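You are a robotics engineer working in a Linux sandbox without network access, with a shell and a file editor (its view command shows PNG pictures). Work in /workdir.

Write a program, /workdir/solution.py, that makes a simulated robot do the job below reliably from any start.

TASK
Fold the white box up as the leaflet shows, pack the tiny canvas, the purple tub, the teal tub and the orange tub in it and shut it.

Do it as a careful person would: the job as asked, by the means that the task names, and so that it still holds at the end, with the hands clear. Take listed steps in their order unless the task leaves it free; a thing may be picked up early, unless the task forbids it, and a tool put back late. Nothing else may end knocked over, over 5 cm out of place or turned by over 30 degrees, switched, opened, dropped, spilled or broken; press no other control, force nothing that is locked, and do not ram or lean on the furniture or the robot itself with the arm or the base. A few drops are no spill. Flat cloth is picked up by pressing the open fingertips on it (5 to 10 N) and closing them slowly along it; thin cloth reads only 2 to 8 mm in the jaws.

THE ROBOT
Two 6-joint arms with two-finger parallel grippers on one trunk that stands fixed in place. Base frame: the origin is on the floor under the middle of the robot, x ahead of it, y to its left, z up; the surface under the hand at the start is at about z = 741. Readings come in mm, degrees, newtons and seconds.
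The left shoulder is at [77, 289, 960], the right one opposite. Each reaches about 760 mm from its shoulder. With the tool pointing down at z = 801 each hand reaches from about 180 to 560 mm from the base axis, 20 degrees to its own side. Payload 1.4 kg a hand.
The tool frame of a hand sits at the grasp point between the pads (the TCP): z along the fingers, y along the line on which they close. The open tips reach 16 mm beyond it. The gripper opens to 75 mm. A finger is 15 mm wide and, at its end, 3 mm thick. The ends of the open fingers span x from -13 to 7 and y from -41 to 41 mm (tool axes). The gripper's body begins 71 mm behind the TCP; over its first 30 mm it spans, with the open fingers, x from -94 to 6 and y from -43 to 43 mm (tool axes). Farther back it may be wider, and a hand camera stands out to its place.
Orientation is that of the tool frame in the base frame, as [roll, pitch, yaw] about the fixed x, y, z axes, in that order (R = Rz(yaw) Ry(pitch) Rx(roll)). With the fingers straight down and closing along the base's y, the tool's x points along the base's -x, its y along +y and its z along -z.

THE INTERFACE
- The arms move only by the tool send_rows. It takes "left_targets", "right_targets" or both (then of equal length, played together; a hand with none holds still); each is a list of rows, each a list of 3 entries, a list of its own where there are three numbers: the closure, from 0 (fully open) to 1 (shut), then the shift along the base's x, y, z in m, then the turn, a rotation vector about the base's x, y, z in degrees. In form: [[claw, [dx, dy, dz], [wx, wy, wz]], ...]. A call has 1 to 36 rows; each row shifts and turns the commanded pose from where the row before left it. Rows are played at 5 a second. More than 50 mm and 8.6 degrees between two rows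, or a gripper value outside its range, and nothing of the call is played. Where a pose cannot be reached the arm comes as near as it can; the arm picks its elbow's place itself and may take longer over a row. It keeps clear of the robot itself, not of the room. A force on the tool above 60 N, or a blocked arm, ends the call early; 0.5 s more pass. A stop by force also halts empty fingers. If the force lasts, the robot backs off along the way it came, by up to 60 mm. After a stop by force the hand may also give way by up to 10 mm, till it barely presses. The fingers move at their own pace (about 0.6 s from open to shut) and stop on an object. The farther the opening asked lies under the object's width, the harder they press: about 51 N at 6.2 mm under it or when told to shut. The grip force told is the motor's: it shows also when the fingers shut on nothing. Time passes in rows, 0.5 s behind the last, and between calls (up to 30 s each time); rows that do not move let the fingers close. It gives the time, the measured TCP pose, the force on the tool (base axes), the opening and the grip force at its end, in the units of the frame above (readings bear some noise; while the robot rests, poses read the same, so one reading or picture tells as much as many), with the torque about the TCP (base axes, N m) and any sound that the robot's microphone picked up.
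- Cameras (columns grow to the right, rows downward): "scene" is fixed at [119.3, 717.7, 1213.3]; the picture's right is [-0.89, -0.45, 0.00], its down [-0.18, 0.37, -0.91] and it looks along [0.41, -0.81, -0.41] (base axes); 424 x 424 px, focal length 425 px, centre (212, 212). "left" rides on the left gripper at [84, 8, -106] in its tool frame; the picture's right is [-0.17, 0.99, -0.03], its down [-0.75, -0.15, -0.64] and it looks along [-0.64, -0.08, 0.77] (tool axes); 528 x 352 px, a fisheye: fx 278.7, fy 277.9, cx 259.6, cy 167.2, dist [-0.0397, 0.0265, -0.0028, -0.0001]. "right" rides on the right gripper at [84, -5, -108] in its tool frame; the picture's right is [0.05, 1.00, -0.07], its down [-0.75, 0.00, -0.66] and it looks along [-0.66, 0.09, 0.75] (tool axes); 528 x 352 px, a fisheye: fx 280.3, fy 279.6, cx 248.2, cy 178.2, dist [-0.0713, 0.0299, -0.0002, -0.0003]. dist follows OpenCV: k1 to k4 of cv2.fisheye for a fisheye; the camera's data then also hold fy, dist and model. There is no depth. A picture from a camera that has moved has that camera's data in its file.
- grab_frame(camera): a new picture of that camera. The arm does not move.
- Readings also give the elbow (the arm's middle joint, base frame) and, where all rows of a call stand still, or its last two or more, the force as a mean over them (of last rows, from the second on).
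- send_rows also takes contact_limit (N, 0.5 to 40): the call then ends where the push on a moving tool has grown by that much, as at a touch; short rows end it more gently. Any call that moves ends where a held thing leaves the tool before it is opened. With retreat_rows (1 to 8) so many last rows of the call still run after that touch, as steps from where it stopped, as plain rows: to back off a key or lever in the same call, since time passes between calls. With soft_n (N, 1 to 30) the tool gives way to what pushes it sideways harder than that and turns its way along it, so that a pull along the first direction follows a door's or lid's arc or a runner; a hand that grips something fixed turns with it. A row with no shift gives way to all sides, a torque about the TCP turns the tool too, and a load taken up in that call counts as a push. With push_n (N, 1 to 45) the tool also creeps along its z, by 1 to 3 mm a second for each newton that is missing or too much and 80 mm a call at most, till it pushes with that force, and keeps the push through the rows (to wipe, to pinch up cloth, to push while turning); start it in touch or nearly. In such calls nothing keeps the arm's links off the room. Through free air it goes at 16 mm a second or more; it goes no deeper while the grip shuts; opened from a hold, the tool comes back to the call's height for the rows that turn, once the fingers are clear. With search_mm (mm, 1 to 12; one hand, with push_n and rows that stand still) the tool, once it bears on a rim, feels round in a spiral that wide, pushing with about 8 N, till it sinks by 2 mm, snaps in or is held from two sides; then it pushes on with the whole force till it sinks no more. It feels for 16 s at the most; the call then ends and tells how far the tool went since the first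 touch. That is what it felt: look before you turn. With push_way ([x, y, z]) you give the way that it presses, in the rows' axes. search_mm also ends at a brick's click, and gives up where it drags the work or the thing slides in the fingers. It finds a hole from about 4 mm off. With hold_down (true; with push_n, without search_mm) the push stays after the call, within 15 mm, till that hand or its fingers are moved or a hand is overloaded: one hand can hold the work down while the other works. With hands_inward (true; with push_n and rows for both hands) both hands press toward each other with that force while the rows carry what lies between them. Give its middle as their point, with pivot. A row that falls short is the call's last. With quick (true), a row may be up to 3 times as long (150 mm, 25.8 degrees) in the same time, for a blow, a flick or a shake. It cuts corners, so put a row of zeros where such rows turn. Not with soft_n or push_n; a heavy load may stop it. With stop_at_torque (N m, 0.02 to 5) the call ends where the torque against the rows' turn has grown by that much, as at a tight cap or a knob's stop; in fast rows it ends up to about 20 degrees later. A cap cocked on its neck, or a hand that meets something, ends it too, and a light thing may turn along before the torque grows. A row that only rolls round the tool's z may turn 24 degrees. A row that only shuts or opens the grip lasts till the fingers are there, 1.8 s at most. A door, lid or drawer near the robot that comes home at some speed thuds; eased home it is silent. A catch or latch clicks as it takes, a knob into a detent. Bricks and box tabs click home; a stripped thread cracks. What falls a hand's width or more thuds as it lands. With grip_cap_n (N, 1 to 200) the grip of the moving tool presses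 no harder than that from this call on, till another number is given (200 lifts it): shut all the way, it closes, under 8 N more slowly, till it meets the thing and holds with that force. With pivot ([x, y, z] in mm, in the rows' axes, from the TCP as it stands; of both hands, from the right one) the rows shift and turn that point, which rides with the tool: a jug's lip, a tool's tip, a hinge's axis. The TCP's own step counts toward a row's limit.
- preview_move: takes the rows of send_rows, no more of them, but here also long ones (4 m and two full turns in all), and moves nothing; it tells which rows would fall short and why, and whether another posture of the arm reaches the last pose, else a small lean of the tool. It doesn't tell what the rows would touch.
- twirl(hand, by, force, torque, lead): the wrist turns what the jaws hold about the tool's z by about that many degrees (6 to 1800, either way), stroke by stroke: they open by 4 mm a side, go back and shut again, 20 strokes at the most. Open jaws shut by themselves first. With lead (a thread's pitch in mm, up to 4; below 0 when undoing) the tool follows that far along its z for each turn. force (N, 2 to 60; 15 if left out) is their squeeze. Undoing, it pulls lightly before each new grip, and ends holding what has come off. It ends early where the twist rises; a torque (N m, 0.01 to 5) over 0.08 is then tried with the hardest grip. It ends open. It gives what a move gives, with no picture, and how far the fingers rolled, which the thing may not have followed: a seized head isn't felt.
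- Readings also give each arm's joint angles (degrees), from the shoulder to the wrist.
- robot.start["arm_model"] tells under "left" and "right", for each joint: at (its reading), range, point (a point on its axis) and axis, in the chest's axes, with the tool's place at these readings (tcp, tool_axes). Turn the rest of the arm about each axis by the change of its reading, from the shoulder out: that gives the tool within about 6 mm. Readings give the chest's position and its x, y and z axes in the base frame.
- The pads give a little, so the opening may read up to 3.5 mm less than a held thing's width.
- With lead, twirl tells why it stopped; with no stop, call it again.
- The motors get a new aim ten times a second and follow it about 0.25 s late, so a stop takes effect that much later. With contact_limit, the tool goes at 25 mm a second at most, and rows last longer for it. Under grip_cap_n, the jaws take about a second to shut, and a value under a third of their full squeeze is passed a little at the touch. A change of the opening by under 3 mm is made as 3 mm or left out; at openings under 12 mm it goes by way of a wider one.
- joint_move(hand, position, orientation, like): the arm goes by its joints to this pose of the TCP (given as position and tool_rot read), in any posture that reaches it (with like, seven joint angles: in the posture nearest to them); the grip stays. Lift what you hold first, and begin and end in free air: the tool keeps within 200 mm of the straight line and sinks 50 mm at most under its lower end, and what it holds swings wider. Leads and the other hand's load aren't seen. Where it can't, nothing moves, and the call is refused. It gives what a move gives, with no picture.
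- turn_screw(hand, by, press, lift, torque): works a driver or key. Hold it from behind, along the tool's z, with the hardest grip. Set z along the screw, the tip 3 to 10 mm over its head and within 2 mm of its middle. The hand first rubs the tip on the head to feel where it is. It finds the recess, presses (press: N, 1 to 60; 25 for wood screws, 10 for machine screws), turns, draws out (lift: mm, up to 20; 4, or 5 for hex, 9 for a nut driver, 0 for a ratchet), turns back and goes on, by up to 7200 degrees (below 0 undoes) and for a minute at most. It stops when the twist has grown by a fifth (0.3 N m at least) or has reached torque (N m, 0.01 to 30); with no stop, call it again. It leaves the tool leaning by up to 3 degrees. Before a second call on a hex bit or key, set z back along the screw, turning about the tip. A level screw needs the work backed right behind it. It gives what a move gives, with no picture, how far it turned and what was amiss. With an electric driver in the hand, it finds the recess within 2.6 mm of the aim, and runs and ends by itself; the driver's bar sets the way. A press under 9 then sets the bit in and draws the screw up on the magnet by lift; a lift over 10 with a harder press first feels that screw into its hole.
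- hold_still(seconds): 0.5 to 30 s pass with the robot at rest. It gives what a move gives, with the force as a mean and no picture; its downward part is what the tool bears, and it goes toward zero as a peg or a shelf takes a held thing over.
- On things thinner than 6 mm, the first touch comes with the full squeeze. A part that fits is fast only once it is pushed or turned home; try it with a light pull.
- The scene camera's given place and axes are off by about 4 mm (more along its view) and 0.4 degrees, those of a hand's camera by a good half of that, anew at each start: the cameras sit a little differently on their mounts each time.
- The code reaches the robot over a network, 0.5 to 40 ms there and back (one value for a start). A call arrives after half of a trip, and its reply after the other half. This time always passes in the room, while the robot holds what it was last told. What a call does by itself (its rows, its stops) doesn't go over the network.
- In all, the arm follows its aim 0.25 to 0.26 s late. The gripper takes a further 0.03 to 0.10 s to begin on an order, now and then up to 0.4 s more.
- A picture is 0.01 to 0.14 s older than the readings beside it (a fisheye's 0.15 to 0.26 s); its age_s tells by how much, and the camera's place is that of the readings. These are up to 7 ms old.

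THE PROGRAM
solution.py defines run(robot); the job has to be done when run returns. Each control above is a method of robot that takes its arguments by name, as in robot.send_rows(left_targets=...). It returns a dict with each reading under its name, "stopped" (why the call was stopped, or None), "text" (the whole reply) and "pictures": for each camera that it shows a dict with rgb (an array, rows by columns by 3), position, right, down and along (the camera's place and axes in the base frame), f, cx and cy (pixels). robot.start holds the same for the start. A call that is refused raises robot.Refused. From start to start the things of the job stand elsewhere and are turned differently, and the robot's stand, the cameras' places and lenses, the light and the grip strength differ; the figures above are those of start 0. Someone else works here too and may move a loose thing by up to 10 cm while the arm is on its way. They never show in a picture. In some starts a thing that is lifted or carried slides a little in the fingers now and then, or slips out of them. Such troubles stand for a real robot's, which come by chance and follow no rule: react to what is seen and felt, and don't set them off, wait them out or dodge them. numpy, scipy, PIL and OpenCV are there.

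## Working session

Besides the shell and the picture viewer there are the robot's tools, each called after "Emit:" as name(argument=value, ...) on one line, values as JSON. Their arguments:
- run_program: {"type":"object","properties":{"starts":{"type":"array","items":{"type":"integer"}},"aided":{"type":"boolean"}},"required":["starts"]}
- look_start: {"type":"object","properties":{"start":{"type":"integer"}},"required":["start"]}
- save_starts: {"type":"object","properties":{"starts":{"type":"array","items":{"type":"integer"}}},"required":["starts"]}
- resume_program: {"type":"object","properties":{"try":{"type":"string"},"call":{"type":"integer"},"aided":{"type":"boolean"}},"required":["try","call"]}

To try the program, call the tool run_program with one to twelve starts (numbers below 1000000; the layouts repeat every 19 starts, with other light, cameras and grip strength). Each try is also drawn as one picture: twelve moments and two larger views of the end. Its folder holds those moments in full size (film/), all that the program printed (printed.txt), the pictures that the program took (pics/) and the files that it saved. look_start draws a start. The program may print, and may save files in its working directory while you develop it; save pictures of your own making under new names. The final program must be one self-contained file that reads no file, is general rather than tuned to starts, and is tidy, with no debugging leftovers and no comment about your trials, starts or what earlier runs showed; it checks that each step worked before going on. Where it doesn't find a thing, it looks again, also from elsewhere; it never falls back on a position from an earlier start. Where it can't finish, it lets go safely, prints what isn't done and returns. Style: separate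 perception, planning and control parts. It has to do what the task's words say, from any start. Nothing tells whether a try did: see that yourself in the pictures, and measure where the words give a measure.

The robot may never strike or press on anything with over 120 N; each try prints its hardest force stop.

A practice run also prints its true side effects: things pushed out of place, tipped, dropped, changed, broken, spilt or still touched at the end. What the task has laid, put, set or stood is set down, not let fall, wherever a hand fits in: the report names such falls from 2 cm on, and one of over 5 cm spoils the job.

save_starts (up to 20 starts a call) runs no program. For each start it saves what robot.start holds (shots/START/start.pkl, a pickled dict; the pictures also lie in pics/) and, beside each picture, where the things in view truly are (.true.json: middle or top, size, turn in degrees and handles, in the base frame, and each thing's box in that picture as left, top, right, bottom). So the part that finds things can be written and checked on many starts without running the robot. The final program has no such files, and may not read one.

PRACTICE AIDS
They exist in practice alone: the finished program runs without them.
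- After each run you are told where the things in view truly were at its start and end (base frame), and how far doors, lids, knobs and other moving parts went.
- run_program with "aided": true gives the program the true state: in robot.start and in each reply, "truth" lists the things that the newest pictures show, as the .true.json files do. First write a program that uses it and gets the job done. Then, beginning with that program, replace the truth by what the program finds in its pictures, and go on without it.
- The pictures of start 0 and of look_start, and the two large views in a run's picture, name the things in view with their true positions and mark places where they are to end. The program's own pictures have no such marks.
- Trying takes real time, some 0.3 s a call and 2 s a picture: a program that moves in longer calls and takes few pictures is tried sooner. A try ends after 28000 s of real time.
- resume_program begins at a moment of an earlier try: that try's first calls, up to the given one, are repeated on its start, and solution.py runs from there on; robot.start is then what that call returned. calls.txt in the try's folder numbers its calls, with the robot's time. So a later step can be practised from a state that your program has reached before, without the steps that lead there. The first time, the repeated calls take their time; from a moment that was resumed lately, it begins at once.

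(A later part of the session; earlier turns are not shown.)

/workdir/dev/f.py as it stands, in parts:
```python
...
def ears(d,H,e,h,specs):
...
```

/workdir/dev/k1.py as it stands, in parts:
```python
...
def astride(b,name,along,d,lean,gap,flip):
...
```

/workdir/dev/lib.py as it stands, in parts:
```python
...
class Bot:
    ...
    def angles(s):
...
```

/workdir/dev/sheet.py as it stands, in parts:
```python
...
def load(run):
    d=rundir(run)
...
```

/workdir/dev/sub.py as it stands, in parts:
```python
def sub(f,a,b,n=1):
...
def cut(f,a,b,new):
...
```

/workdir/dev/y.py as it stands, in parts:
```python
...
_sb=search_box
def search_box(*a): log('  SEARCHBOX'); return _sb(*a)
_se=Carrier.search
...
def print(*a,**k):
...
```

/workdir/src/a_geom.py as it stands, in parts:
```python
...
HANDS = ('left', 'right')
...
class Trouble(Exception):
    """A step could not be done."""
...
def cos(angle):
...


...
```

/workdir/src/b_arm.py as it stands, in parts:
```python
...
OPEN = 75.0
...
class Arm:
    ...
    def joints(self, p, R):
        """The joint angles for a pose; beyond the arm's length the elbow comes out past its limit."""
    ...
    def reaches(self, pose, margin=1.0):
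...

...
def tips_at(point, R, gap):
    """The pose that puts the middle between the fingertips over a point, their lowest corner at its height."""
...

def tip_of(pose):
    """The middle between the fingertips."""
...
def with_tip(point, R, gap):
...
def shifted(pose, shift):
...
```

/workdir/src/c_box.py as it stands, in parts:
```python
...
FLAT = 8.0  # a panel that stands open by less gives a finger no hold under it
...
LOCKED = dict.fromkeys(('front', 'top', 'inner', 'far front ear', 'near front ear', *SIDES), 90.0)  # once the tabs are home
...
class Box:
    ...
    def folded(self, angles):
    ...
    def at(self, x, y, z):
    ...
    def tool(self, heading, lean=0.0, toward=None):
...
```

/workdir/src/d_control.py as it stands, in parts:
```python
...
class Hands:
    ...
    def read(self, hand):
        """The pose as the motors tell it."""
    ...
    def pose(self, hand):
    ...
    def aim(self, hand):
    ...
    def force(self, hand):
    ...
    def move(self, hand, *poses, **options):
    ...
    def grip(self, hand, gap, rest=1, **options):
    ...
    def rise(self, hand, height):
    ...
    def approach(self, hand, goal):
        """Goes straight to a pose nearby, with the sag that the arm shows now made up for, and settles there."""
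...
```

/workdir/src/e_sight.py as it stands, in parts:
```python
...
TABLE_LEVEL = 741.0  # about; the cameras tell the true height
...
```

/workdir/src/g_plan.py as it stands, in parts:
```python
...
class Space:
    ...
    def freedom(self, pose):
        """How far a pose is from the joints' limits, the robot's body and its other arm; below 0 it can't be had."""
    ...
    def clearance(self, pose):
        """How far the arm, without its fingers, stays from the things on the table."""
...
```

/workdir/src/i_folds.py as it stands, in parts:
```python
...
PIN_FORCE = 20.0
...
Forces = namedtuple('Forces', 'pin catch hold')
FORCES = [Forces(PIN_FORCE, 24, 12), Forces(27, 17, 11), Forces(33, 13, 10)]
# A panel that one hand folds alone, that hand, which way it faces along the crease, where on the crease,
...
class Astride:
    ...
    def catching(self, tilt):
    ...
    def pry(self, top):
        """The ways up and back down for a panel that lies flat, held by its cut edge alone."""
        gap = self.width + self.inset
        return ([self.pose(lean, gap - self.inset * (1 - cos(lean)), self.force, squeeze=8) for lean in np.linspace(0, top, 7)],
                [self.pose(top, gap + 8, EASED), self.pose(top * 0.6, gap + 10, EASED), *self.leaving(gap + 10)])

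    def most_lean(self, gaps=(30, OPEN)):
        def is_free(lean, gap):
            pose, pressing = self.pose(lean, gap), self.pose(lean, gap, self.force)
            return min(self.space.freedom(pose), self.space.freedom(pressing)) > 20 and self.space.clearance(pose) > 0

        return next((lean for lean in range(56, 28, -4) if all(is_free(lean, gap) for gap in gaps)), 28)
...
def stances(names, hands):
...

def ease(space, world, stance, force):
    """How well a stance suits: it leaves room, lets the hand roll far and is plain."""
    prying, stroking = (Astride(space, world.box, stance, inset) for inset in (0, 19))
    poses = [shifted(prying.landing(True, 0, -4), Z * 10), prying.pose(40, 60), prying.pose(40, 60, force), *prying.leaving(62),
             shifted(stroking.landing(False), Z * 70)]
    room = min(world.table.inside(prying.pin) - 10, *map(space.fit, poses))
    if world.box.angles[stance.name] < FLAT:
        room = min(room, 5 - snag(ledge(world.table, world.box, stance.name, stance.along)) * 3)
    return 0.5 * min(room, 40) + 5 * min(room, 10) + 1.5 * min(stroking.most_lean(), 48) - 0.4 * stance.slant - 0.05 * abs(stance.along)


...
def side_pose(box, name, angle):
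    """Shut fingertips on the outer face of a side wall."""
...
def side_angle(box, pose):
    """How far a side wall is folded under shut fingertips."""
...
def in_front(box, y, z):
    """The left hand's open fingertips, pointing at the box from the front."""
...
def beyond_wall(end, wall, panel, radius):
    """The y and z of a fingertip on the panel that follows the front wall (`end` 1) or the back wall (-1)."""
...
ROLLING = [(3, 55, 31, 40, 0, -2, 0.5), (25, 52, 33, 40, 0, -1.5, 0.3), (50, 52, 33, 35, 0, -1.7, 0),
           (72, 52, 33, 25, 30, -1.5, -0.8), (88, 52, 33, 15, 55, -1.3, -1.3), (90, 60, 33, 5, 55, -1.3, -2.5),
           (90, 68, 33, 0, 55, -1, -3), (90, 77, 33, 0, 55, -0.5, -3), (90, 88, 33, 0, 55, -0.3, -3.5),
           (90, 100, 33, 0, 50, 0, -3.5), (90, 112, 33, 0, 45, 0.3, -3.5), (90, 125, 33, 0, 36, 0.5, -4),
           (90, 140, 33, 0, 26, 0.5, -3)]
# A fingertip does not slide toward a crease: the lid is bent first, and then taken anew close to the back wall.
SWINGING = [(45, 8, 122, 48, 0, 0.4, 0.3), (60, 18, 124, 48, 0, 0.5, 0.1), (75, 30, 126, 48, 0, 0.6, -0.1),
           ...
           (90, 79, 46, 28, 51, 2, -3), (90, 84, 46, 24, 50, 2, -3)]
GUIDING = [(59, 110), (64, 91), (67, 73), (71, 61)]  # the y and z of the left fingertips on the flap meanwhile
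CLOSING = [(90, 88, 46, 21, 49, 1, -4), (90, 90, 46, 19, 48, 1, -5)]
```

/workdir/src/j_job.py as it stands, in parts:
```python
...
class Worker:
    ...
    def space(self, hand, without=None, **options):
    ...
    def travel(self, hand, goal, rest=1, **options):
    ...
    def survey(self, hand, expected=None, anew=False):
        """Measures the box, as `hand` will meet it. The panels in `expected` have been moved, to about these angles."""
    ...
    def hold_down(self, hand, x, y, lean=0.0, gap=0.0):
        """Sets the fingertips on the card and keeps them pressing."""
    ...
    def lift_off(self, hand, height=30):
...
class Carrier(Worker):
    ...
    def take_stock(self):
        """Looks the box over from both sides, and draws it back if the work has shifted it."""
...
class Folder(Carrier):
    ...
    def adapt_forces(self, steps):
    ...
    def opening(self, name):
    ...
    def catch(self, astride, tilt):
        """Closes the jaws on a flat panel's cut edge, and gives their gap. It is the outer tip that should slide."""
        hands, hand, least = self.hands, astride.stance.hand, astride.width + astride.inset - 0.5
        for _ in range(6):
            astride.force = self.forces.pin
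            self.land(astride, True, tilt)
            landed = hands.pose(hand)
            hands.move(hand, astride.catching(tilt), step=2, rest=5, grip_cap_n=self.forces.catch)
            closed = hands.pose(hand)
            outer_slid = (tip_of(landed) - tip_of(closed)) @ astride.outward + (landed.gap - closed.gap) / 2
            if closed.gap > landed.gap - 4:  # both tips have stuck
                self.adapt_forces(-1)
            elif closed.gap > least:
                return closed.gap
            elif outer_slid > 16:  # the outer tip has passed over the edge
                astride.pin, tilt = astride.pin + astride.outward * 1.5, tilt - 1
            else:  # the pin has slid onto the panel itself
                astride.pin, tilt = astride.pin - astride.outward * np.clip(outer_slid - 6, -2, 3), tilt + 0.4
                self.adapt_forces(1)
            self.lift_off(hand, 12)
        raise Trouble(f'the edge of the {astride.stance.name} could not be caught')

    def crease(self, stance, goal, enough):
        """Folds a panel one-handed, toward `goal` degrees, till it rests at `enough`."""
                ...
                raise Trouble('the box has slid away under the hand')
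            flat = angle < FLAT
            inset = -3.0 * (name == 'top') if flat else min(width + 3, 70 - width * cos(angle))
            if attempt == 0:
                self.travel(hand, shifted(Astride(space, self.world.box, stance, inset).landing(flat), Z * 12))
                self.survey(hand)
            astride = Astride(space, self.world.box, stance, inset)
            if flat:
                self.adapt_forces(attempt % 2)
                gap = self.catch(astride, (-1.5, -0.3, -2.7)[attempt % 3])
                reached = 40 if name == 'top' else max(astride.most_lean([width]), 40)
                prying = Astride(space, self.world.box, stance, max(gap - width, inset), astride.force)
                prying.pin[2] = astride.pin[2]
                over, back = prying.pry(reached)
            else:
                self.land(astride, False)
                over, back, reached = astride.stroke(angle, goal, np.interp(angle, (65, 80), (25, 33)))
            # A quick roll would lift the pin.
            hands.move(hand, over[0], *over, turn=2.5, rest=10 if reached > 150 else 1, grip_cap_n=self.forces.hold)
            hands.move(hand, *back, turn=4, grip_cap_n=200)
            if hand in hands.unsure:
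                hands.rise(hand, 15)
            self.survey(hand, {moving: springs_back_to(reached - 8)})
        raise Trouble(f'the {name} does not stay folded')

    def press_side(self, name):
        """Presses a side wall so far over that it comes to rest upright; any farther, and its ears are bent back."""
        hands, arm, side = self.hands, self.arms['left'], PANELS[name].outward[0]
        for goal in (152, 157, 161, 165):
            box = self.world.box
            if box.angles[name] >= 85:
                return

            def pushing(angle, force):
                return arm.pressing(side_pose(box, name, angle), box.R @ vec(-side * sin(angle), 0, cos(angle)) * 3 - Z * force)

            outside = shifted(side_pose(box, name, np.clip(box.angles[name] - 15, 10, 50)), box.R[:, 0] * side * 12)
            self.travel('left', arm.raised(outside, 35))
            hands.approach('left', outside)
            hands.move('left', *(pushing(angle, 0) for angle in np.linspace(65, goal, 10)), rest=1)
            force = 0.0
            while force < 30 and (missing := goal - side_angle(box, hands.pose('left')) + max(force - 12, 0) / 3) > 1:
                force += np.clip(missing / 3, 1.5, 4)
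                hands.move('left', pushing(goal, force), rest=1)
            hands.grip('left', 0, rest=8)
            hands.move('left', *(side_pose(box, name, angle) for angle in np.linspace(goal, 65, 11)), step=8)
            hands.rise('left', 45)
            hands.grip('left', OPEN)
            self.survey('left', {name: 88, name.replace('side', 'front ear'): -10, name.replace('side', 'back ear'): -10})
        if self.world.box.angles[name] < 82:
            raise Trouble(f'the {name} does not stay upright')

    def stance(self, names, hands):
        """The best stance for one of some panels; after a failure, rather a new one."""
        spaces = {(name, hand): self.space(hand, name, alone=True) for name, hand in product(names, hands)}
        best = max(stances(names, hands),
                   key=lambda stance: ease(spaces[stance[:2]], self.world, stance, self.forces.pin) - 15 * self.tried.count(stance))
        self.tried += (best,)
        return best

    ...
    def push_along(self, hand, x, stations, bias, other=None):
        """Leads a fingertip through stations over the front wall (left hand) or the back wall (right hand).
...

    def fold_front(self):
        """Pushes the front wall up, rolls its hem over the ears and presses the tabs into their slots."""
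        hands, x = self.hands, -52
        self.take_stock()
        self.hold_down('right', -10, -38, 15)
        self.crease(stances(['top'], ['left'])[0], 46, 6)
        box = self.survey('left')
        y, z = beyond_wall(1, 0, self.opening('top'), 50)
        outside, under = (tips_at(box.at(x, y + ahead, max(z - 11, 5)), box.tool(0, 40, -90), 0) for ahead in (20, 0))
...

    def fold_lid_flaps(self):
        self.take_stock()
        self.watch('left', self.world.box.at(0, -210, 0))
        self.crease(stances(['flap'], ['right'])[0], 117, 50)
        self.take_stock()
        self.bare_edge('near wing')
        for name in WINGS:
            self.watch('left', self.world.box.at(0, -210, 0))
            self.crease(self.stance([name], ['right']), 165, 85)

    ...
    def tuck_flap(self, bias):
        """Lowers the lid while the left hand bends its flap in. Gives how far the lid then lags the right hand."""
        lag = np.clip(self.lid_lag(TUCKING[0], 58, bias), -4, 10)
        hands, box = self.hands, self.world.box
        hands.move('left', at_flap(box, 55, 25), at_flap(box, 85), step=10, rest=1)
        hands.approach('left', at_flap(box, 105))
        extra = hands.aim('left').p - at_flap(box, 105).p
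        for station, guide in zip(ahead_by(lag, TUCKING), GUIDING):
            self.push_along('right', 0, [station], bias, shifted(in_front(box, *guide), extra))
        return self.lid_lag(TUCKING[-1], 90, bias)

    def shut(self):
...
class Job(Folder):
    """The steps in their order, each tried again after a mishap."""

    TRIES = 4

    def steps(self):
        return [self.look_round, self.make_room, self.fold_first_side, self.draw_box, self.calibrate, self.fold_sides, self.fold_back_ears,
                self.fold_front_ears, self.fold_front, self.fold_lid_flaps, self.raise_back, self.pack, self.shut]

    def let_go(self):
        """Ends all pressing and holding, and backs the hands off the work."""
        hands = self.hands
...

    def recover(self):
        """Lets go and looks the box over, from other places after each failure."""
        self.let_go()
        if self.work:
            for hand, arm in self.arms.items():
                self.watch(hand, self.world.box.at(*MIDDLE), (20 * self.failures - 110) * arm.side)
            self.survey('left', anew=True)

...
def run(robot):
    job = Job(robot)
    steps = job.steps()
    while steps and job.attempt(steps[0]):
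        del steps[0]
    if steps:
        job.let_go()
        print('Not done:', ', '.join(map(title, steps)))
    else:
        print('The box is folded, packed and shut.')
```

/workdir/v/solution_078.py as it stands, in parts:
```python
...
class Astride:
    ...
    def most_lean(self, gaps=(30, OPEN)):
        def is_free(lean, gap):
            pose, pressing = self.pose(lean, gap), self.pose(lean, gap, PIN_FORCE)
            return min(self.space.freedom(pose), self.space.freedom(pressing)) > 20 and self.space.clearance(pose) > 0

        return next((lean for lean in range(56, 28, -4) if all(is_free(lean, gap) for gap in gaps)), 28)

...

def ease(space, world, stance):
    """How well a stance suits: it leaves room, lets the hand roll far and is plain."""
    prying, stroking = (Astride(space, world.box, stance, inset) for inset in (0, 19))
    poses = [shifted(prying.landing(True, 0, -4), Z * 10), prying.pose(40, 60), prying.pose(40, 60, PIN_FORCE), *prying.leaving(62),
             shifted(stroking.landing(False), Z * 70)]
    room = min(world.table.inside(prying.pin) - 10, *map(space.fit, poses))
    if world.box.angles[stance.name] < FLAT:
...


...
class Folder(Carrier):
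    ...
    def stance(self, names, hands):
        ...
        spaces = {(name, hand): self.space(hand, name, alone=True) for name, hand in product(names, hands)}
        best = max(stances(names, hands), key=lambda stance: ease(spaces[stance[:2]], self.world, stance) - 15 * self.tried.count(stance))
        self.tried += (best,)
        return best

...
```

```bash
cd /workdir/dev; for r in 72 79 81; do for d in ../runs/0${r}_start*; do s=${d##*start}; echo -n "$r:$s "; ./L $r $s | grep -E "^shut" | sed -E 's/ +/ /g; s/ (fbe|nbe|fw|nw|ffe|nfe|fs|ns)=[-0-9]+(\([-+0-9]+\))?//g; s/s[0-9]+ [0-9]+,//g; s/!! shut://g; s/SEARCHBOX/SB/g' | cut -d'|' -f3- | cut -c1-150; echo; done; done | grep -v '^$'
```

```text
72:20  65/-1 e0,1 | 69/-1 e0,2 back=90 lid=54 | 77/0 e0,0 back=88 lid=94 
72:25  68/-3 e1,1 | 72/-2 e-1,4 back=90(-3) lid=52(+3) | 89/-2 e1,-2 back=82 lid=53(+46) flap=60(+31) |  the lid does not stay shut | SB | 89/-2 e1,0 back=8
72:26  68/1 e-1,0 | 70/1 e1,0 back=90 lid=54 | 76/1 e-1,-1 back=88 lid=94 
72:27  72/-2 e1,2 | 72/-2 e0,2 back=90 lid=57 | 72/-2 e-1,2 back=88(-5) lid=94(+5) flap=59(+31) |  the lid does not stay shut | SB | 72/-2 e0,4 flap=59(-50)
72:30  63/-2 e1,2 | 64/-1 e0,2 back=90 lid=57 | 64/-1 e0,9 back=90 lid=92 flap=62(+28) 
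72:31  56/0 e0,1 | 56/0 e0,1 back=90 lid=57 | 56/0 e1,0 back=90 lid=91 
72:32 
72:33  62/-1 e1,3 | 67/-1 e0,2 back=90 lid=56 | 83/0 e1,1 back=88 lid=92 
72:34  64/-1 e0,2 | 71/-1 e0,3 back=90 lid=51(+3) | SB | 181/1 e1,0 back=48 lid=38 flap=69(+26) |  the lid does not stay shut | SB | 181/1 e0,0 | 181/1 e0,1
72:35  66/-0 e0,2 | 72/-1 e0,2 back=90(-3) lid=52(+3) | 92/0 e1,0 back=83(-6) lid=58(+6) flap=60(+30) |  the lid does not stay shut | SB | 92/0 e1,0 back=83
72:36  73/-0 e1,1 | 73/-0 e0,3 back=90 lid=58 | 73/-0 e1,0 back=90(-4) lid=92(+4) flap=55(+35) 
72:37  65/0 e1,2 | 71/1 e0,2 back=90 lid=51 | 87/2 e0,0 back=83(-5) lid=56(+5) flap=58(+34) |  the lid does not stay shut | SB | 87/2 e0,-1 back=83(-6) lid=
79:40  76/-2 e-1,3 back=90 lid=59 | SB | 122/-1 e-4,7 back=87 lid=78 flap=103(-7) | SB | 172/-1 e0,3 back=87 lid=78(+3) flap=102(-36) |  the left hand canno
79:41 
79:42  65/-3 e-1,2 back=90 lid=56 | 73/-2 e-1,1 back=90 lid=82(+8) 
79:43  77/1 e-1,4 back=90 lid=56 | 82/2 e-1,2 back=88 lid=85 
79:45 
79:49  64/-1 e-1,3 back=90 lid=55 | 72/-1 e0,2 back=90 lid=84 
79:50  71/0 e-1,1 back=90 lid=53 flap=65(-6) | 80/1 e0,2 back=90 lid=83(+8) 
79:52  76/2 e-1,2 back=90 lid=55 flap=62(-10) | 81/3 e0,1 back=90 lid=85 
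79:55  68/3 e1,2 back=90(-4) lid=52(+5) | 78/4 e0,4 back=88 lid=89(+3) 
79:56  72/2 e0,3 back=90(-4) lid=48(+4) | 83/3 e1,2 back=88 lid=94 flap=60(+29) 
81:40  73/-1 e0,2 back=90 lid=58 | 73/-1 e1,9 back=90 lid=89 
81:41 
81:43  68/0 e0,3 back=90 lid=54 | 70/1 e1,1 back=90 lid=80 flap=59(+31) |  the lid does not stay shut | SB | 71/1 e0,-2 | 71/1 e0,4 | 71/1 e-1,4 back=89(-3)
81:45  SB | lost 181 |  the box is not where it was tuck_flap:2060 lid_lag:2056 survey:1508 | SB | 75/0 e1,1 | 75/0 e2,2 | SB | 75/0 e2,2 back=90 lid=61 | 8
81:48 
81:51  65/-0 e-3,-5 back=90 lid=51(+3) | 66/0 e0,-3 back=87 lid=85 
81:53  71/2 e0,3 back=90 lid=50 | 75/2 e0,2 back=90 lid=80 flap=47(+43) |  the lid does not stay shut | SB | 82/2 e-1,-1 | 82/2 e0,2 | 81/2 e-1,-2 back=87 l
81:54 
81:57  68/4 e-1,4 back=90 lid=56 | 77/5 e0,2 back=90 lid=82 
81:58  70/-0 e0,2 back=90 lid=56 | 78/0 e-1,3 back=89 lid=87 
81:59  74/2 e0,3 back=90 lid=63 | 75/2 e-2,-1 back=90(-7) lid=87(+10) 
81:64  69/-0 e0,3 back=90 lid=54 | 69/-0 e1,10 back=88 lid=93 flap=62(+28) 
```

```bash
cd /workdir/dev; python3 sheet.py 81:45 "[175,176,178,179,180,181]" 0.8; ./tr 81 45 602 640 | cut -c1-90; grep -A3 "lost 181" ../runs/081_start45/log.txt | cut -c1-300; ./py <<'E'
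S=load('81:45')
for k in (175,178,181):
    print(k,[ (t['name'],t.get('parts') or {k:v for k,v in t.items() if k not in('name','box')}) for t in S[k]['o'].get('truth',[]) if 'box' in t['name']][:1], S[k].keys())
E
```

```text
#603 travel r 39,-303,182 -38,-303,182 g74.9/75 f0 F-1,0,0 
#604 travel l -32,110,56 30,110,56 g60.1/60 f0 F0,0,1 
#608 approach l -31,84,43 32,84,43 g60.1/60 f0 F0,0,1 
#609 settle l -31,85,41 32,85,41 g60.1/60 f0 F-2,0,0 
#610 travel r 1,-295,57 g0.0/0 f41 F-1,0,1 
#611 reach_under_lid r 0,-236,54 g0.0/0 f41 F1,0,0 
#612 push_along r 1,-191,131 g0.0/0 f40 F1,0,0 
#613 push_along r 1,-133,164 g0.0/0 f41 F0,1,-1 
#614 push_along r 1,-61,172 g0.0/0 f40 F-2,-1,1 
#615 push_along r 0,0,144 g0.0/0 f41 F-1,-2,0 
#616 push_along r 4,-92,172 g0.0/0 f40 F2,1,0 
#617 push_along r 2,-193,134 g0.0/0 f40 F1,1,1 
#618 push_along r 2,-199,75 g0.0/0 f40 F0,0,1 
#619 push_along r 2,-185,42 1,-156,74 g39.9/40 f0 F0,0,1 
#620 push_along r 2,-150,55 2,-109,97 g56.1/56 f0 F0,0,-1 
#621 push_along r 3,-105,53 2,-64,95 g56.1/56 f0 F-1,-1,1 
#622 push_along r 2,-86,40 1,-46,79 g52.8/54 f0 F-1,-2,1 
#623 lid_lag l -31,127,56 31,127,56 g60.1/60 f0 F-2,0,1 
#624 push_along r 2,-80,37 2,-40,77 g53.1/54 f0 F-1,-2,1 
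#628 let_go l -34,123,56 29,123,56 g60.1/60 f0 F-2,-1,1 
#629 let_go l -40,123,56 37,122,56 g74.9/75 f0 F-1,0,1 
#630 let_go l -39,161,101 38,160,101 g74.9/75 f0 F1,-1,0 
#631 let_go r 1,-83,38 0,-43,77 g53.1/54 f0 F0,0,2 
#632 let_go r 2,-91,30 0,-36,84 g74.9/75 f0 F0,-1,1 
#633 let_go r 1,-125,78 0,-69,132 g74.9/75 f0 F1,1,-1 
#634 travel l -37,172,181 40,172,181 g74.9/75 f0 F1,0,0 
#635 travel r 38,-306,180 -39,-306,181 g74.9/75 f0 F0,0,-1 
#639 travel r 40,-314,181 -37,-314,181 g74.9/75 f0 F-1,0,-1 
#640 travel l -30,110,54 33,110,54 g60.1/60 f0 F0,0,0 
  lost 181
  !! shut: the box is not where it was tuck_flap:2060 lid_lag:2056 survey:1508
  SEARCHBOX
  s184 377,75/0 e1,1 fw=91(+9) nbe=91(-6) 
175 [] dict_keys(['cam', 'pic', 'tag', 'n', 'o', 'sent', 'T', 'box', 'items', 'extra', 'gauge'])
178 [] dict_keys(['cam', 'pic', 'tag', 'n', 'o', 'sent', 'T', 'box', 'items', 'extra', 'gauge'])
181 [] dict_keys(['cam', 'pic', 'tag', 'n', 'o', 'sent', 'T', 'box', 'items', 'extra', 'gauge'])
```

View /workdir/v/s.png

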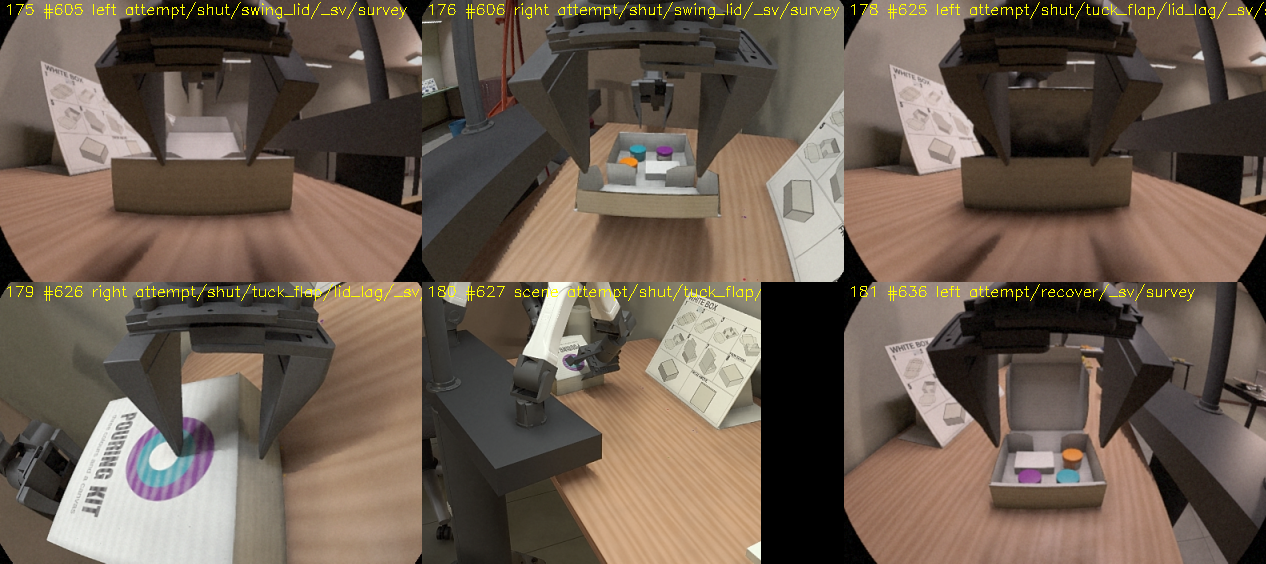

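```bash
cd /workdir/dev; sed -n '100,109p' y.py | cut -c1-260; cat > tk.py <<'E'
import glob,sys
for f in sorted(glob.glob(f'../runs/{sys.argv[1]}_*/trace.txt')):
    o=[]; on=False
    for l in open(f):
        w=l.split()
        if len(w)<9: continue
        if w[2].startswith('tuck_flap'): on=True; o.append('|')
        if w[2].startswith('lid_lag'): on=False
        if w[2].startswith('let_go') and o and o[-1]!='FAIL': o.append('FAIL')
        if on and w[2].startswith('push_along') and w[3]=='l':
            y,z=[(float(w[4].split(',')[i])+float(w[5].split(',')[i]))/2 for i in (1,2)]; o.append(f'{y:.0f},{z:.0f}')
    if o: print(f.split('/')[2],*o)
E
python3 tk.py 079; python3 tk.py 081
```

```text
        r=H.robot; fr=[f for f in traceback.extract_stack() if 'solution' in f.filename and f.name not in('<module>','run','_sd','send','play','move','move_both','grip') and f.name[0]!='_']
        if getattr(r,'gauge',None) and not DRY:
          on=any(f.name in TRACE for f in fr) and fr[-1].name not in ('travel','settle')
          if max(norm(H.force(h)) for h in HANDS)>44 and r.__dict__.setdefault('hard',0)<3: r.hard+=1; log('  !! HARD',f'#{r.n} k{r.k}',*[I(H.force(h)) for h in HANDS]); [r.J.view(c) for c in CAMERAS]
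          if on and PICS: [r.J.view(c) for c in (poses if PICS is True else PICS)]
          b=gauged(r.J)
          for h in poses:
            p=H.pose(h); t=[b.local(p.p+p.R@vec(0,s*(p.gap/2+1.5),16)) for s in (-1,1)]; F=lambda v:','.join(f'{x:.1f}' for x in v)
            line=f"#{r.n} k{r.k} {fr[-1].name}:{fr[-1].lineno} {h[0]} {F(t[0])} {F(t[1]) if p.gap>3 else ''} g{p.gap:.1f}/{H.sent[h].gap:.0f} f{H.reading[h+'_grip_force']:.0f} F{I(H.force(h))}"+' click'*H.reading['text'].count('click')+' left'*('left the tool'
            print(line,'q'+I(H.reading[h+'_joint angles'])+'/T'+I(np.array(H.reading[h+'_torque'])*10),file=open('trace.txt','a'))
079_start40 | 63,104 68,87 71,69 76,56 FAIL
079_start42 | 62,111 69,90 72,73 76,60
079_start43 | 64,110 71,89 74,71 77,59
079_start49 | 62,110 69,91 72,72 76,60
079_start50 | 61,111 68,90 70,72 75,60
079_start52 | 62,111 68,90 71,72 76,59
079_start55 | 61,107 67,88 70,70 76,58
079_start56 | 60,110 66,92 75,72 81,57
081_start40 | 61,107 66,89 69,69 74,58
081_start43 | 63,113 69,93 73,75 76,63 FAIL | 63,109 70,93 70,79 78,63 FAIL | 53,112 57,96 60,77 64,65
081_start45 | 61,109 64,93 67,75 71,62
081_start51 | 53,114 57,96 61,77 66,64
081_start53 | 64,111 70,90 73,73 73,65 FAIL | 57,112 61,94 64,77 69,64
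081_start57 | 63,111 70,90 73,73 77,60
081_start58 | 61,110 68,89 72,71 76,59
081_start59 | 63,104 67,85 71,67 72,58
081_start64 | 63,109 70,88 74,70 80,58
```

```bash
cd /workdir/dev; cat sub.py rsm; cp -r ../src ../v/src_081; python3 - <<'E'
from sub import *
# pry: the roll is limited by how far the soft wrist may trail its aim
sub('i_',"""        gap = self.width + self.inset
        return ([self.pose(lean, gap - self.inset * (1 - cos(lean)), self.force, squeeze=8) for lean in np.linspace(0, top, 7)],
""","""        gap, leans = self.width + self.inset, np.linspace(0, top, 7)
        forces = np.interp(leans, (22, 40), (self.force, PIN_FORCE))  # a leaning wrist that trails too far counts as blocked
        return ([self.pose(lean, gap - self.inset * (1 - cos(lean)), force, squeeze=8) for lean, force in zip(leans, forces)],
""")
sub('i_',"FORCES = [Forces(PIN_FORCE, 24, 12), Forces(27, 17, 11), Forces(33, 13, 10)]","FORCES = [Forces(PIN_FORCE, 24, 12), Forces(26, 17, 12), Forces(31, 13, 10)]")
sub('i_',"""            pose, pressing = self.pose(lean, gap), self.pose(lean, gap, self.force)
            return min(self.space.freedom(pose), self.space.freedom(pressing)) > 20 and self.space.clearance(pose) > 0
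""","""            pose, pressing = self.pose(lean, gap), self.pose(lean, gap, PIN_FORCE)
            off_stop = self.space.arm.joints(pose.p, pose.R)[3] < 85  # the wrist's stop goes by its true angle, not by its reading
            return off_stop and min(self.space.freedom(pose), self.space.freedom(pressing)) > 20 and self.space.clearance(pose) > 0
""")
sub('i_',"def ease(space, world, stance, force):","def ease(space, world, stance):")
sub('i_',"prying.pose(40, 60, force)","prying.pose(40, 60, PIN_FORCE)")
sub('j_',"""        best = max(stances(names, hands),
                   key=lambda stance: ease(spaces[stance[:2]], self.world, stance, self.forces.pin) - 15 * self.tried.count(stance))
""","""        best = max(stances(names, hands), key=lambda stance: ease(spaces[stance[:2]], self.world, stance) - 15 * self.tried.count(stance))
""")
sub('j_',"""            hands.move(hand, astride.catching(tilt), step=2, rest=5, grip_cap_n=self.forces.catch)
            closed = hands.pose(hand)
            outer_slid = (tip_of(landed) - tip_of(closed)) @ astride.outward + (landed.gap - closed.gap) / 2
""","""            for harder in (0, 5):
                hands.move(hand, astride.catching(tilt), step=2, rest=5, grip_cap_n=self.forces.catch + harder)
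                closed = hands.pose(hand)
                if closed.gap < landed.gap - 6.5:
                    break
            outer_slid = (tip_of(landed) - tip_of(closed)) @ astride.outward + (landed.gap - closed.gap) / 2
""")
sub('j_',"""                self.adapt_forces(attempt % 2)
""","")
sub('j_',"""            # A quick roll would lift the pin.
            hands.move(hand, over[0], *over, turn=2.5, rest=10 if reached > 150 else 1, grip_cap_n=self.forces.hold)
""","""            with suppress(Trouble):  # the look below tells what a move that ended early has done
                hands.move(hand, over[0], *over, turn=2.5, rest=10 if reached > 150 else 1, grip_cap_n=self.forces.hold)
""")
sub('j_',"""            force = 0.0
            while force < 30 and (missing := goal - side_angle(box, hands.pose('left')) + max(force - 12, 0) / 3) > 1:
                force += np.clip(missing / 3, 1.5, 4)
                hands.move('left', pushing(goal, force), rest=1)
""","""            force, inward, uphill = 0.0, -side * box.R[:, 0], 0.0
            while force < 30 and (missing := goal - side_angle(box, hands.pose('left')) + max(force - 12, 0) / 3) > 1:
                force += np.clip(missing / 3, 1.5, 4)
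                uphill += np.clip((tip_of(side_pose(box, name, goal)) - tip_of(hands.pose('left'))) @ inward - 2, 0, 4)  # if the tips slide down
                hands.move('left', shifted(pushing(goal, force), inward * uphill), rest=1)
""")
sub('i_',"GUIDING = [(59, 110), (64, 91), (67, 73), (71, 61)]","GUIDING = [(63, 100), (65, 79), (66, 64), (69, 62)]")
sub('j_',"""            self.push_along('right', 0, [station], bias, shifted(in_front(box, *guide), extra))
""","""            self.push_along('right', 0, [station], bias, shifted(in_front(box, *guide), extra))
            extra += 0.6 * np.clip(box.at(0, *guide) - tip_of(hands.pose('left')), -5, 5)
""")
sub('j_',"TRIES = 4","TRIES = 6")
cut('j_',"    def fold_front(self):","    def fold_lid_flaps(self):",'''    def roll_front(self):
        """Pushes the front wall up and rolls its hem over the ears."""
        hands, box = self.hands, self.world.box
        if box.angles['front'] > 30:  # it has sprung back, and its hem still lies on the ears
            outside, upright = (tips_at(box.at(HEM_X, y, 25), box.tool(0), OPEN) for y in (97, 45))
            self.travel('left', shifted(outside, Z * 55))
            hands.move('left', shifted(outside, Z * 28), shifted(upright, Z * 24), step=8)
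            return self.push_along('left', HEM_X, ROLLING[-3:], np.zeros(3))
        self.crease(stances(['top'], ['left'])[0], 46, 6)
        box = self.survey('left')
        y, z = beyond_wall(1, 0, self.opening('top'), 50)
        outside, under = (tips_at(box.at(HEM_X, y + ahead, max(z - 11, 5)), box.tool(0, 40, -90), 0) for ahead in (20, 0))
        self.travel('left', shifted(outside, Z * 8))
        hands.approach('left', outside)
        hands.move('left', shifted(hands.aim('left'), under.p - outside.p), step=8)
        self.push_along('left', HEM_X, ROLLING, np.zeros(3))

    def lock_front(self):
        """Pinches the hem against the wall, and presses on the rim till the tabs click into their slots."""
        hands, box = self.hands, self.world.box

        def pinch(height, lean, gap):
            return with_tip(box.at(HEM_X, 77.5, height), box.tool(0, lean, 180), gap)

        lean = next((lean for lean in (25, 22, 19) if self.arms['left'].reaches(pinch(28, lean, 13), 3)), 16)
        hands.move('left', pinch(30, 0, 13), pinch(28, lean, 13), step=8, rest=1)
        for squeeze in (7, 7, 9, 12, 16, 7):
            hands.grip('left', 0, rest=5, grip_cap_n=squeeze)
            if hands.read('left').gap < 7.5:
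                for height in (10, 3, -3, -9, -15):
                    if hands.clicks < 2 and hands.force('left')[2] < 40:
                        hands.move('left', pinch(height, lean, 0), step=4, rest=2)
                hands.move('left', pinch(28, lean, 0), step=8)
            if hands.clicks >= 2:
                break
        hands.grip('left', 40, grip_cap_n=200)
        hands.rise('left', 65)

    def fold_front(self):
        if self.hands.clicks < 2:
            self.take_stock()
            self.hold_down('right', -10, -38, 15)
            self.roll_front()
            self.world.box = self.world.box.folded(SPRUNG)
            self.lock_front()
            self.lift_off('right')
        if self.hands.clicks < 2:
            raise Trouble('the tabs of the front wall did not click home')
        self.world.box = self.world.box.folded(LOCKED)

''')
E
cat ../src/c_box.py; grep -c click ../runs/08*/trace.txt ../runs/07[29]*/trace.txt | awk -F: '{printf "%s ",$2}'; grep -h click ../runs/08*/trace.txt ../runs/07[29]*/trace.txt | grep -v fold_front | head
```

```text
def sub(f,a,b,n=1):
    import glob
    f=glob.glob('/workdir/src/'+f+'*')[0] if '.' not in f or '_' in f[:2] else '/workdir/dev/'+f
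    s=open(f).read(); assert a in s,(f,a); open(f,'w').write(s.replace(a,b,n))
def cut(f,a,b,new):
    import glob
    f=glob.glob('/workdir/src/'+f+'*')[0]; s=open(f).read(); i=s.index(a); j=s.index(b,i) if b else len(s); open(f,'w').write(s[:i]+new+s[j:])
#!/bin/bash
# rsm STEP "extra python" RUN:START...
step=$1; extra=$2; shift 2; echo "STATES={" > /tmp/st.py
for a in "$@"; do d=../runs/$(printf %03d ${a%:*})_start${a#*:}; t=$(grep "^$step #" $d/log.txt | head -1 | sed 's/.* t//'); echo "$t:'$(cut -d' ' -f2 $d/state_$step.txt)'," >> /tmp/st.py; echo $(basename $d) call $(cut -d' ' -f1 $d/state_$step.txt) t$t; done
echo "}; $extra" >> /tmp/st.py; ./mk y.py /tmp/st.py
# ======================================================================================= box model

CARD = 1.6
FLAT = 8.0  # a panel that stands open by less gives a finger no hold under it
Panel = namedtuple('Panel', 'parent pivot outward outline')


def cut_blank():
    """The panels of the flat blank. Origin: the floor's middle; +y: toward the front wall; +x: the far side."""
    def across(*half):
        return list(half) + [(-x, y) for x, y in reversed(half)]

    table = {
        'floor': (None, (0, 0), (0, 1), across((86, -79.7), (86, 79.7))),
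        'front': ('floor', (0, 79.7), (0, 1), across((86, 79.7), (86, 131.7))),
        'top': ('front', (0, 131.7), (0, 1), across((83.4, 131.7), (83.4, 136.3))),
        'inner': ('top', (0, 136.3), (0, 1), across((83.4, 136.3), (81, 186), (66, 186), (64, 188), (31, 188), (29, 186))),
        'back': ('floor', (0, -79.7), (0, -1), across((86, -131.7), (86, -79.7))),
        'lid': ('back', (0, -131.7), (0, -1), across((82.7, -283.8), (82.7, -131.7))),
        'flap': ('lid', (0, -283.8), (0, -1), across((67.2, -329), (78.8, -283.8))),
    }
    for name, s in (('far', 1), ('near', -1)):
        for part, parent, pivot, outward, outline in (
                ('side', 'floor', (86, 0), (1, 0), [(86, -77), (138, -77), (138, 77), (86, 77)]),
                ('front ear', name + ' side', (112, 77), (0, 1),
                 [(88.3, 77), (136.8, 77), (136.8, 117), (126.3, 136.2), (88.3, 136.2)]),
                ('back ear', name + ' side', (112, -77), (0, -1),
                 [(88.3, -132.6), (127, -132.6), (136.8, -114.3), (136.8, -77), (88.3, -77)]),
                ('wing', 'lid', (82.7, -208), (1, 0),
                 [(82.7, -279.8), (128, -262.3), (128, -185.5), (120, -168.5), (110, -152.7), (95, -139.2), (82.7, -135)])):
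            table[f'{name} {part}'] = (parent, (s * pivot[0], pivot[1]), (s * outward[0], outward[1]),
                                       [(s * x, y) for x, y in outline[::s]])
    return {name: Panel(parent, vec(*pivot, CARD / 2), vec(*outward, 0), np.array([(x, y, CARD / 2) for x, y in outline]))
            for name, (parent, pivot, outward, outline) in table.items()}


PANELS = cut_blank()


def sprinkle(outline, spacing=10.0):
    """Points on and inside a panel's outline."""
    rim = [a + (b - a) * t for a, b in zip(outline, np.roll(outline, -1, 0))
           for t in np.linspace(0, 1, int(norm(b - a) / spacing * 2) + 1, endpoint=False)]
    (x0, y0, z), (x1, y1, _) = outline.min(0), outline.max(0)
    contour = outline[:, :2].astype(np.float32)
    inside = [(x, y, z) for x in np.arange(x0, x1, spacing) for y in np.arange(y0, y1, spacing)
              if cv2.pointPolygonTest(contour, (float(x), float(y)), False) > 0]
    return np.array(rim + inside)


def rim_samples(spacing):
    """Points along all panels' edges: the panel's number, the place, the outward normal, the crease's number or -1."""
    rows = []
    for number, (name, panel) in enumerate(PANELS.items()):
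        for a, b in zip(panel.outline, np.roll(panel.outline, -1, 0)):
            length, outward = norm(b - a), np.cross(unit(b - a), Z)
            creases = [k for k, (key, other) in enumerate(PANELS.items()) if k and name in (key, other.parent)
                       and abs((np.array([a, b]) - other.pivot) @ other.outward).max() < 0.5]
            count = int(max(length - 3, 0) / spacing)
            rows += [(number, a + (b - a) * (1.5 + (k + 0.5) / count * (length - 3)) / length, outward, (creases + [-1])[0])
                     for k in range(count)]
    return [np.array(column) for column in zip(*rows)]


def carries(parent, name):
    """Whether a panel moves when `parent` is folded."""
    return name is not None and (name == parent or carries(parent, PANELS[name].parent))


NAMES = list(PANELS)
SIDES = ('far side', 'near side')
WINGS = ('near wing', 'far wing')
LOCKED = dict.fromkeys(('front', 'top', 'inner', 'far front ear', 'near front ear', *SIDES), 90.0)  # once the tabs are home
TRAVEL = {name: (-50 * ('ear' in name or name == 'lid'), {'back': 92, 'front': 92, 'inner': 160}.get(name, 112)) for name in NAMES[1:]}
WIDTHS = {'far side': 52.0, 'near side': 52.0, 'top': 54.3, 'far wing': 45.3, 'near wing': 45.3, 'flap': 45.2}
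PANEL_POINTS = {name: sprinkle(panel.outline) for name, panel in PANELS.items()}
PANEL_HULLS = {name: ConvexHull(panel.outline[:, :2]).equations for name, panel in PANELS.items()}
CARRIES = np.array([[carries(parent, name) for name in NAMES] for parent in NAMES])
RIM_SPACING = 5.0
RIM_PANEL, RIM_PLACE, RIM_OUTWARD, RIM_CREASE = rim_samples(RIM_SPACING)


class Box:
    """Where the box lies and how far each of its creases is folded (0 flat, 90 as in the shut box)."""

    def __init__(self, origin, yaw, angles=None):
        self.origin, self.yaw = vec(*origin), float(yaw)
        self.angles = {**dict.fromkeys(PANELS, 0.0), **(angles or {})}
        self.R = rot_z(self.yaw)
        self.frames = {'floor': (self.R, self.origin)}

    def folded(self, angles):
        return Box(self.origin, self.yaw, {**self.angles, **angles})

    def moved(self, origin, yaw):
        return Box(origin, yaw, self.angles)

    def is_locked(self):
        return self.angles['front'] > 85 and self.angles['top'] + self.angles['inner'] > 170

    def lid_slope(self):
        return self.angles['back'] + self.angles['lid']

    def free(self):
        """The panels that are not held fast; the narrow top counts as a part of the hem."""
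        return [name for name in NAMES[1:] if name != 'top' and not (self.is_locked() and name in LOCKED)]

    def loose(self):
        """The free panels that don't lie on the table."""
        return [name for name in self.free() if max(self.angles[name], self.angles[PANELS[name].parent]) > FLAT / 2]

    def at(self, x, y, z):
        return self.origin + self.R @ vec(x, y, z)

    def local(self, p):
        return (p - self.origin) @ self.R

    def tool(self, heading, lean=0.0, toward=None):
        return self.R @ tool(heading, lean, toward)

    def frame(self, name):
        """The rotation and shift that carry a panel from the flat blank's coordinates to where it is."""
        if name not in self.frames:
            panel = PANELS[name]
            R, t = self.frame(panel.parent)
            M = rot(vec(panel.outward[1], -panel.outward[0], 0) * self.angles[name])
            self.frames[name] = R @ M, t + R @ (panel.pivot - M @ panel.pivot)
        return self.frames[name]

    def on(self, name, flat):
        R, t = self.frame(name)
        return np.asarray(flat, float) @ R.T + t

    def hinge(self, name):
        """A point on a panel's crease, and the axis about which it folds."""
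        panel = PANELS[name]
        R, t = self.frame(panel.parent)
        return R @ panel.pivot + t, R @ np.cross(panel.outward, Z)

    def points(self, names=PANELS):
        return np.vstack([self.on(name, PANEL_POINTS[name]) for name in names])

    def hides(self, points, eye):
        """Which points lie behind a panel, seen from `eye`."""
        hidden = np.zeros(len(points), bool)
        for name, hull in PANEL_HULLS.items():
            R, t = self.frame(name)
            flat, flat_eye = (points - t) @ R - Z * CARD / 2, (eye - t) @ R - Z * CARD / 2
            behind = flat[:, 2] * np.sign(flat_eye[2]) < -1.2
            flat = flat[behind]
            crossing = flat + (flat_eye - flat) * flat[:, 2:] / (flat[:, 2:] - flat_eye[2])
            hidden[behind] |= (crossing[:, :2] @ hull[:, :2].T + hull[:, 2]).max(1) < 1.0
        return hidden


0 1 0 1 1 0 1 1 1 1 1 1 1 1 1 1 1 1 1 1 1 1 1 1 1 1 0 1 1 0 1 1 1 1 1 
```

```bash
cd /workdir; grep -n "^def \|^class " src/e_sight.py; sed -n '/^def follow_box/,/^def shows_shut/p' src/e_sight.py; sed -n '/^class BoxFit/,/^def /p' src/e_sight.py
```

```text
5:def sample(image, uv):
11:class View:
72:class Edges:
132:def slide(views, box, span=24, turn=6):
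147:def swing(views, box, ranges, step=2.0):
159:def fit(views, box, spread, play=(0.7, 0.2), reaches=(6, 4, 3, 2, 2)):
188:def spreads(shift, turn, angles):
192:def track(views, box, ranges):
205:def follow_box(views, box, expected):
211:def search_box(views, box):
223:def ground_at(z):
227:def cell_of(points):
232:def footprint(box):
239:def distance_to(mask):
243:def tint(colours):
249:def from_above(view, z):
255:def shows_shut(views, box):
266:def blank_candidates(views, z):
291:def find_blank(views, z):
301:def find_tip(view, tip):
329:class Calibration:
def follow_box(views, box, expected):
    """Finds the box after some panels have been moved toward the expected angles, whether they followed or not."""
    ends = {name: sorted((angle, box.angles[name])) + vec(-12, 18) for name, angle in expected.items()}
    return track(views, box.folded(expected), {name: np.clip(ends[name], *TRAVEL[name]) for name in expected})


def search_box(views, box):
    """Finds a box that may have slid and turned, and whose panels may all have moved."""
    shifts = product(range(-90, 91, 45), range(-90, 91, 45), (-11, 0, 11))
    box, _ = max((slide(views, box.moved(box.origin + vec(x, y, 0), box.yaw + yaw)) for x, y, yaw in shifts), key=lambda pair: pair[1])
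    return track(views, box, {name: TRAVEL[name] for name in box.free()})


CELL = 4.0
TABLE_LEVEL = 741.0  # about; the cameras tell the true height
GROUND = np.stack(np.meshgrid(np.arange(60, 900, CELL), np.arange(-760, 700, CELL), indexing='ij'), -1)


def ground_at(z):
    return np.dstack([GROUND, np.full(GROUND.shape[:2], z)])


def cell_of(points):
    """The column and row in the table's map."""
    return ((points[..., :2] - GROUND[0, 0]) / CELL)[..., ::-1]


def footprint(box):
    mask = np.zeros(GROUND.shape[:2], np.uint8)
    for name, panel in PANELS.items():
        cv2.fillPoly(mask, [np.round(cell_of(box.on(name, panel.outline))).astype(np.int32)], 1)
    return mask > 0


def distance_to(mask):
    return ndimage.distance_transform_edt(~mask) * CELL


def tint(colours):
    """A colour without its brightness: red and blue against green, as logarithms."""
    logs = np.log(colours + 6.0)
    return logs[..., ::2] - logs[..., 1:2]


def from_above(view, z):
    """The picture laid onto the table's map, and which cells it shows."""
    points = ground_at(z)
    return sample(view.smooth, view.project(points)), view.sees(points)


def shows_shut(views, box):
```

```bash
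cd /workdir/dev; python3 - <<'E'
from sub import *
cut('j_',"    def roll_front(self):","    def lock_front(self):",'''    def roll_front(self):
        """Pushes the front wall up and rolls its hem over the ears."""
        self.crease(stances(['top'], ['left'])[0], 46, 6)
        hands, box = self.hands, self.survey('left')
        wall = box.angles['front']
        if wall > 30 and self.opening('top') > 75:
            poses = [tips_at(box.at(HEM_X, y, z), box.tool(0), gap) for y, z, gap in ROLLING_AGAIN]
            self.travel('left', shifted(poses[0], Z * 50))
            return hands.move('left', *poses, step=6)
        y, z = beyond_wall(1, wall * (wall > FLAT), self.opening('top'), 50)
        outside, under = (tips_at(box.at(HEM_X, y + ahead, max(z - 11, 5)), box.tool(0, 40, -90), 0) for ahead in (20, 0))
        self.travel('left', shifted(outside, Z * 8))
        hands.approach('left', outside)
        hands.move('left', shifted(hands.aim('left'), under.p - outside.p), step=8)
        self.push_along('left', HEM_X, [station for station in ROLLING if station[0] > wall - FLAT], np.zeros(3))

''')
cut('j_',"    def fold_front(self):","    def fold_lid_flaps(self):",'''    def fold_front(self):
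        if not self.failures:
            self.hands.clicks = 0
        if self.hands.clicks < 2:
            self.take_stock()
            self.hold_down('right', -10, -38, 15)
            self.roll_front()
            self.world.box = self.world.box.folded(SPRUNG)
            self.lock_front()
            self.lift_off('right')
        if self.hands.clicks < 2:
            raise Trouble('the tabs of the front wall did not click home')
        self.world.box = self.world.box.folded(LOCKED)

''')
sub('c_',"TRAVEL = ","SPRUNG = {'front': 52.0, 'top': 66.0, 'inner': 49.0}  # a rolled front wall that is let go before they are\nTRAVEL = ")
sub('i_',"# A fingertip does not slide toward","""# For a front wall that has sprung back with its hem on the ears: the y and z between the fingertips, and their gap.
ROLLING_AGAIN = [(84, 25, 75), (75, 25, 75), (62, 35, 75), (46, 42, 72), (60, 42, 44), (62, 28, 39), (65, 22, 33)]
HEM_X = -52.0  # where along the front wall the hand works
# A fingertip does not slide toward""")
sub('j_',"""        job.let_go()
        print(""","""        job.give_up()
        print(""")
sub('j_',"""    def recover(self):""","""    def give_up(self):
        self.let_go()
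        for hand in HANDS:
            with suppress(Trouble):
                self.hands.rise(hand, max(TABLE_LEVEL + 160 - self.hands.aim(hand).p[2], 0))

    def recover(self):""")
sub('j_',"(20 * self.failures - 110) * arm.side","(20 * (self.failures % 4) - 110) * arm.side")
E
grep -n "failures" ../src/*.py | cut -c1-170; grep -n "ease\|def stance\|TRACE=" y.py | cut -c1-220; grep -n "^fold_front \|^shut \|^fold_sides \|^fold_first_side \|^fold_lid" ../runs/081_start{41,43,48,53,54}/log.txt
```

```text
../src/j_job.py:14:        self.failures = 0  # of the step in hand
../src/j_job.py:82:                place = vec(x, (y + 30 * self.failures) * arm.side, TABLE_LEVEL + z)
../src/j_job.py:533:        if not self.failures:
../src/j_job.py:684:                self.watch(hand, self.world.box.at(*MIDDLE), (20 * (self.failures % 4) - 110) * arm.side)
../src/j_job.py:689:        for failures in range(self.TRIES):
../src/j_job.py:690:            self.failures = failures
../src/j_job.py:692:                if failures:
64:_cr=Folder.crease
66:Folder.crease=_cr2
95:TRACE=(); PICS=False; SHOW=()
../runs/081_start41/log.txt:7:fold_first_side #89 t172
../runs/081_start41/log.txt:22:fold_sides #210 t404
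../runs/081_start41/log.txt:75:fold_front #419 t752
../runs/081_start43/log.txt:6:fold_first_side #74 t140
../runs/081_start43/log.txt:15:fold_sides #147 t267
../runs/081_start43/log.txt:58:fold_front #356 t621
../runs/081_start43/log.txt:62:fold_lid_flaps #396 t680
../runs/081_start43/log.txt:93:shut #649 t1068
../runs/081_start48/log.txt:10:fold_first_side #119 t212
../runs/081_start53/log.txt:12:fold_first_side #144 t266
../runs/081_start53/log.txt:22:fold_sides #221 t398
../runs/081_start53/log.txt:58:fold_front #411 t718
../runs/081_start53/log.txt:62:fold_lid_flaps #452 t777
../runs/081_start53/log.txt:94:shut #699 t1148
../runs/081_start54/log.txt:8:fold_first_side #107 t202
../runs/081_start54/log.txt:17:fold_sides #171 t313
../runs/081_start54/log.txt:66:fold_front #411 t725
../runs/081_start54/log.txt:70:fold_lid_flaps #451 t784
```

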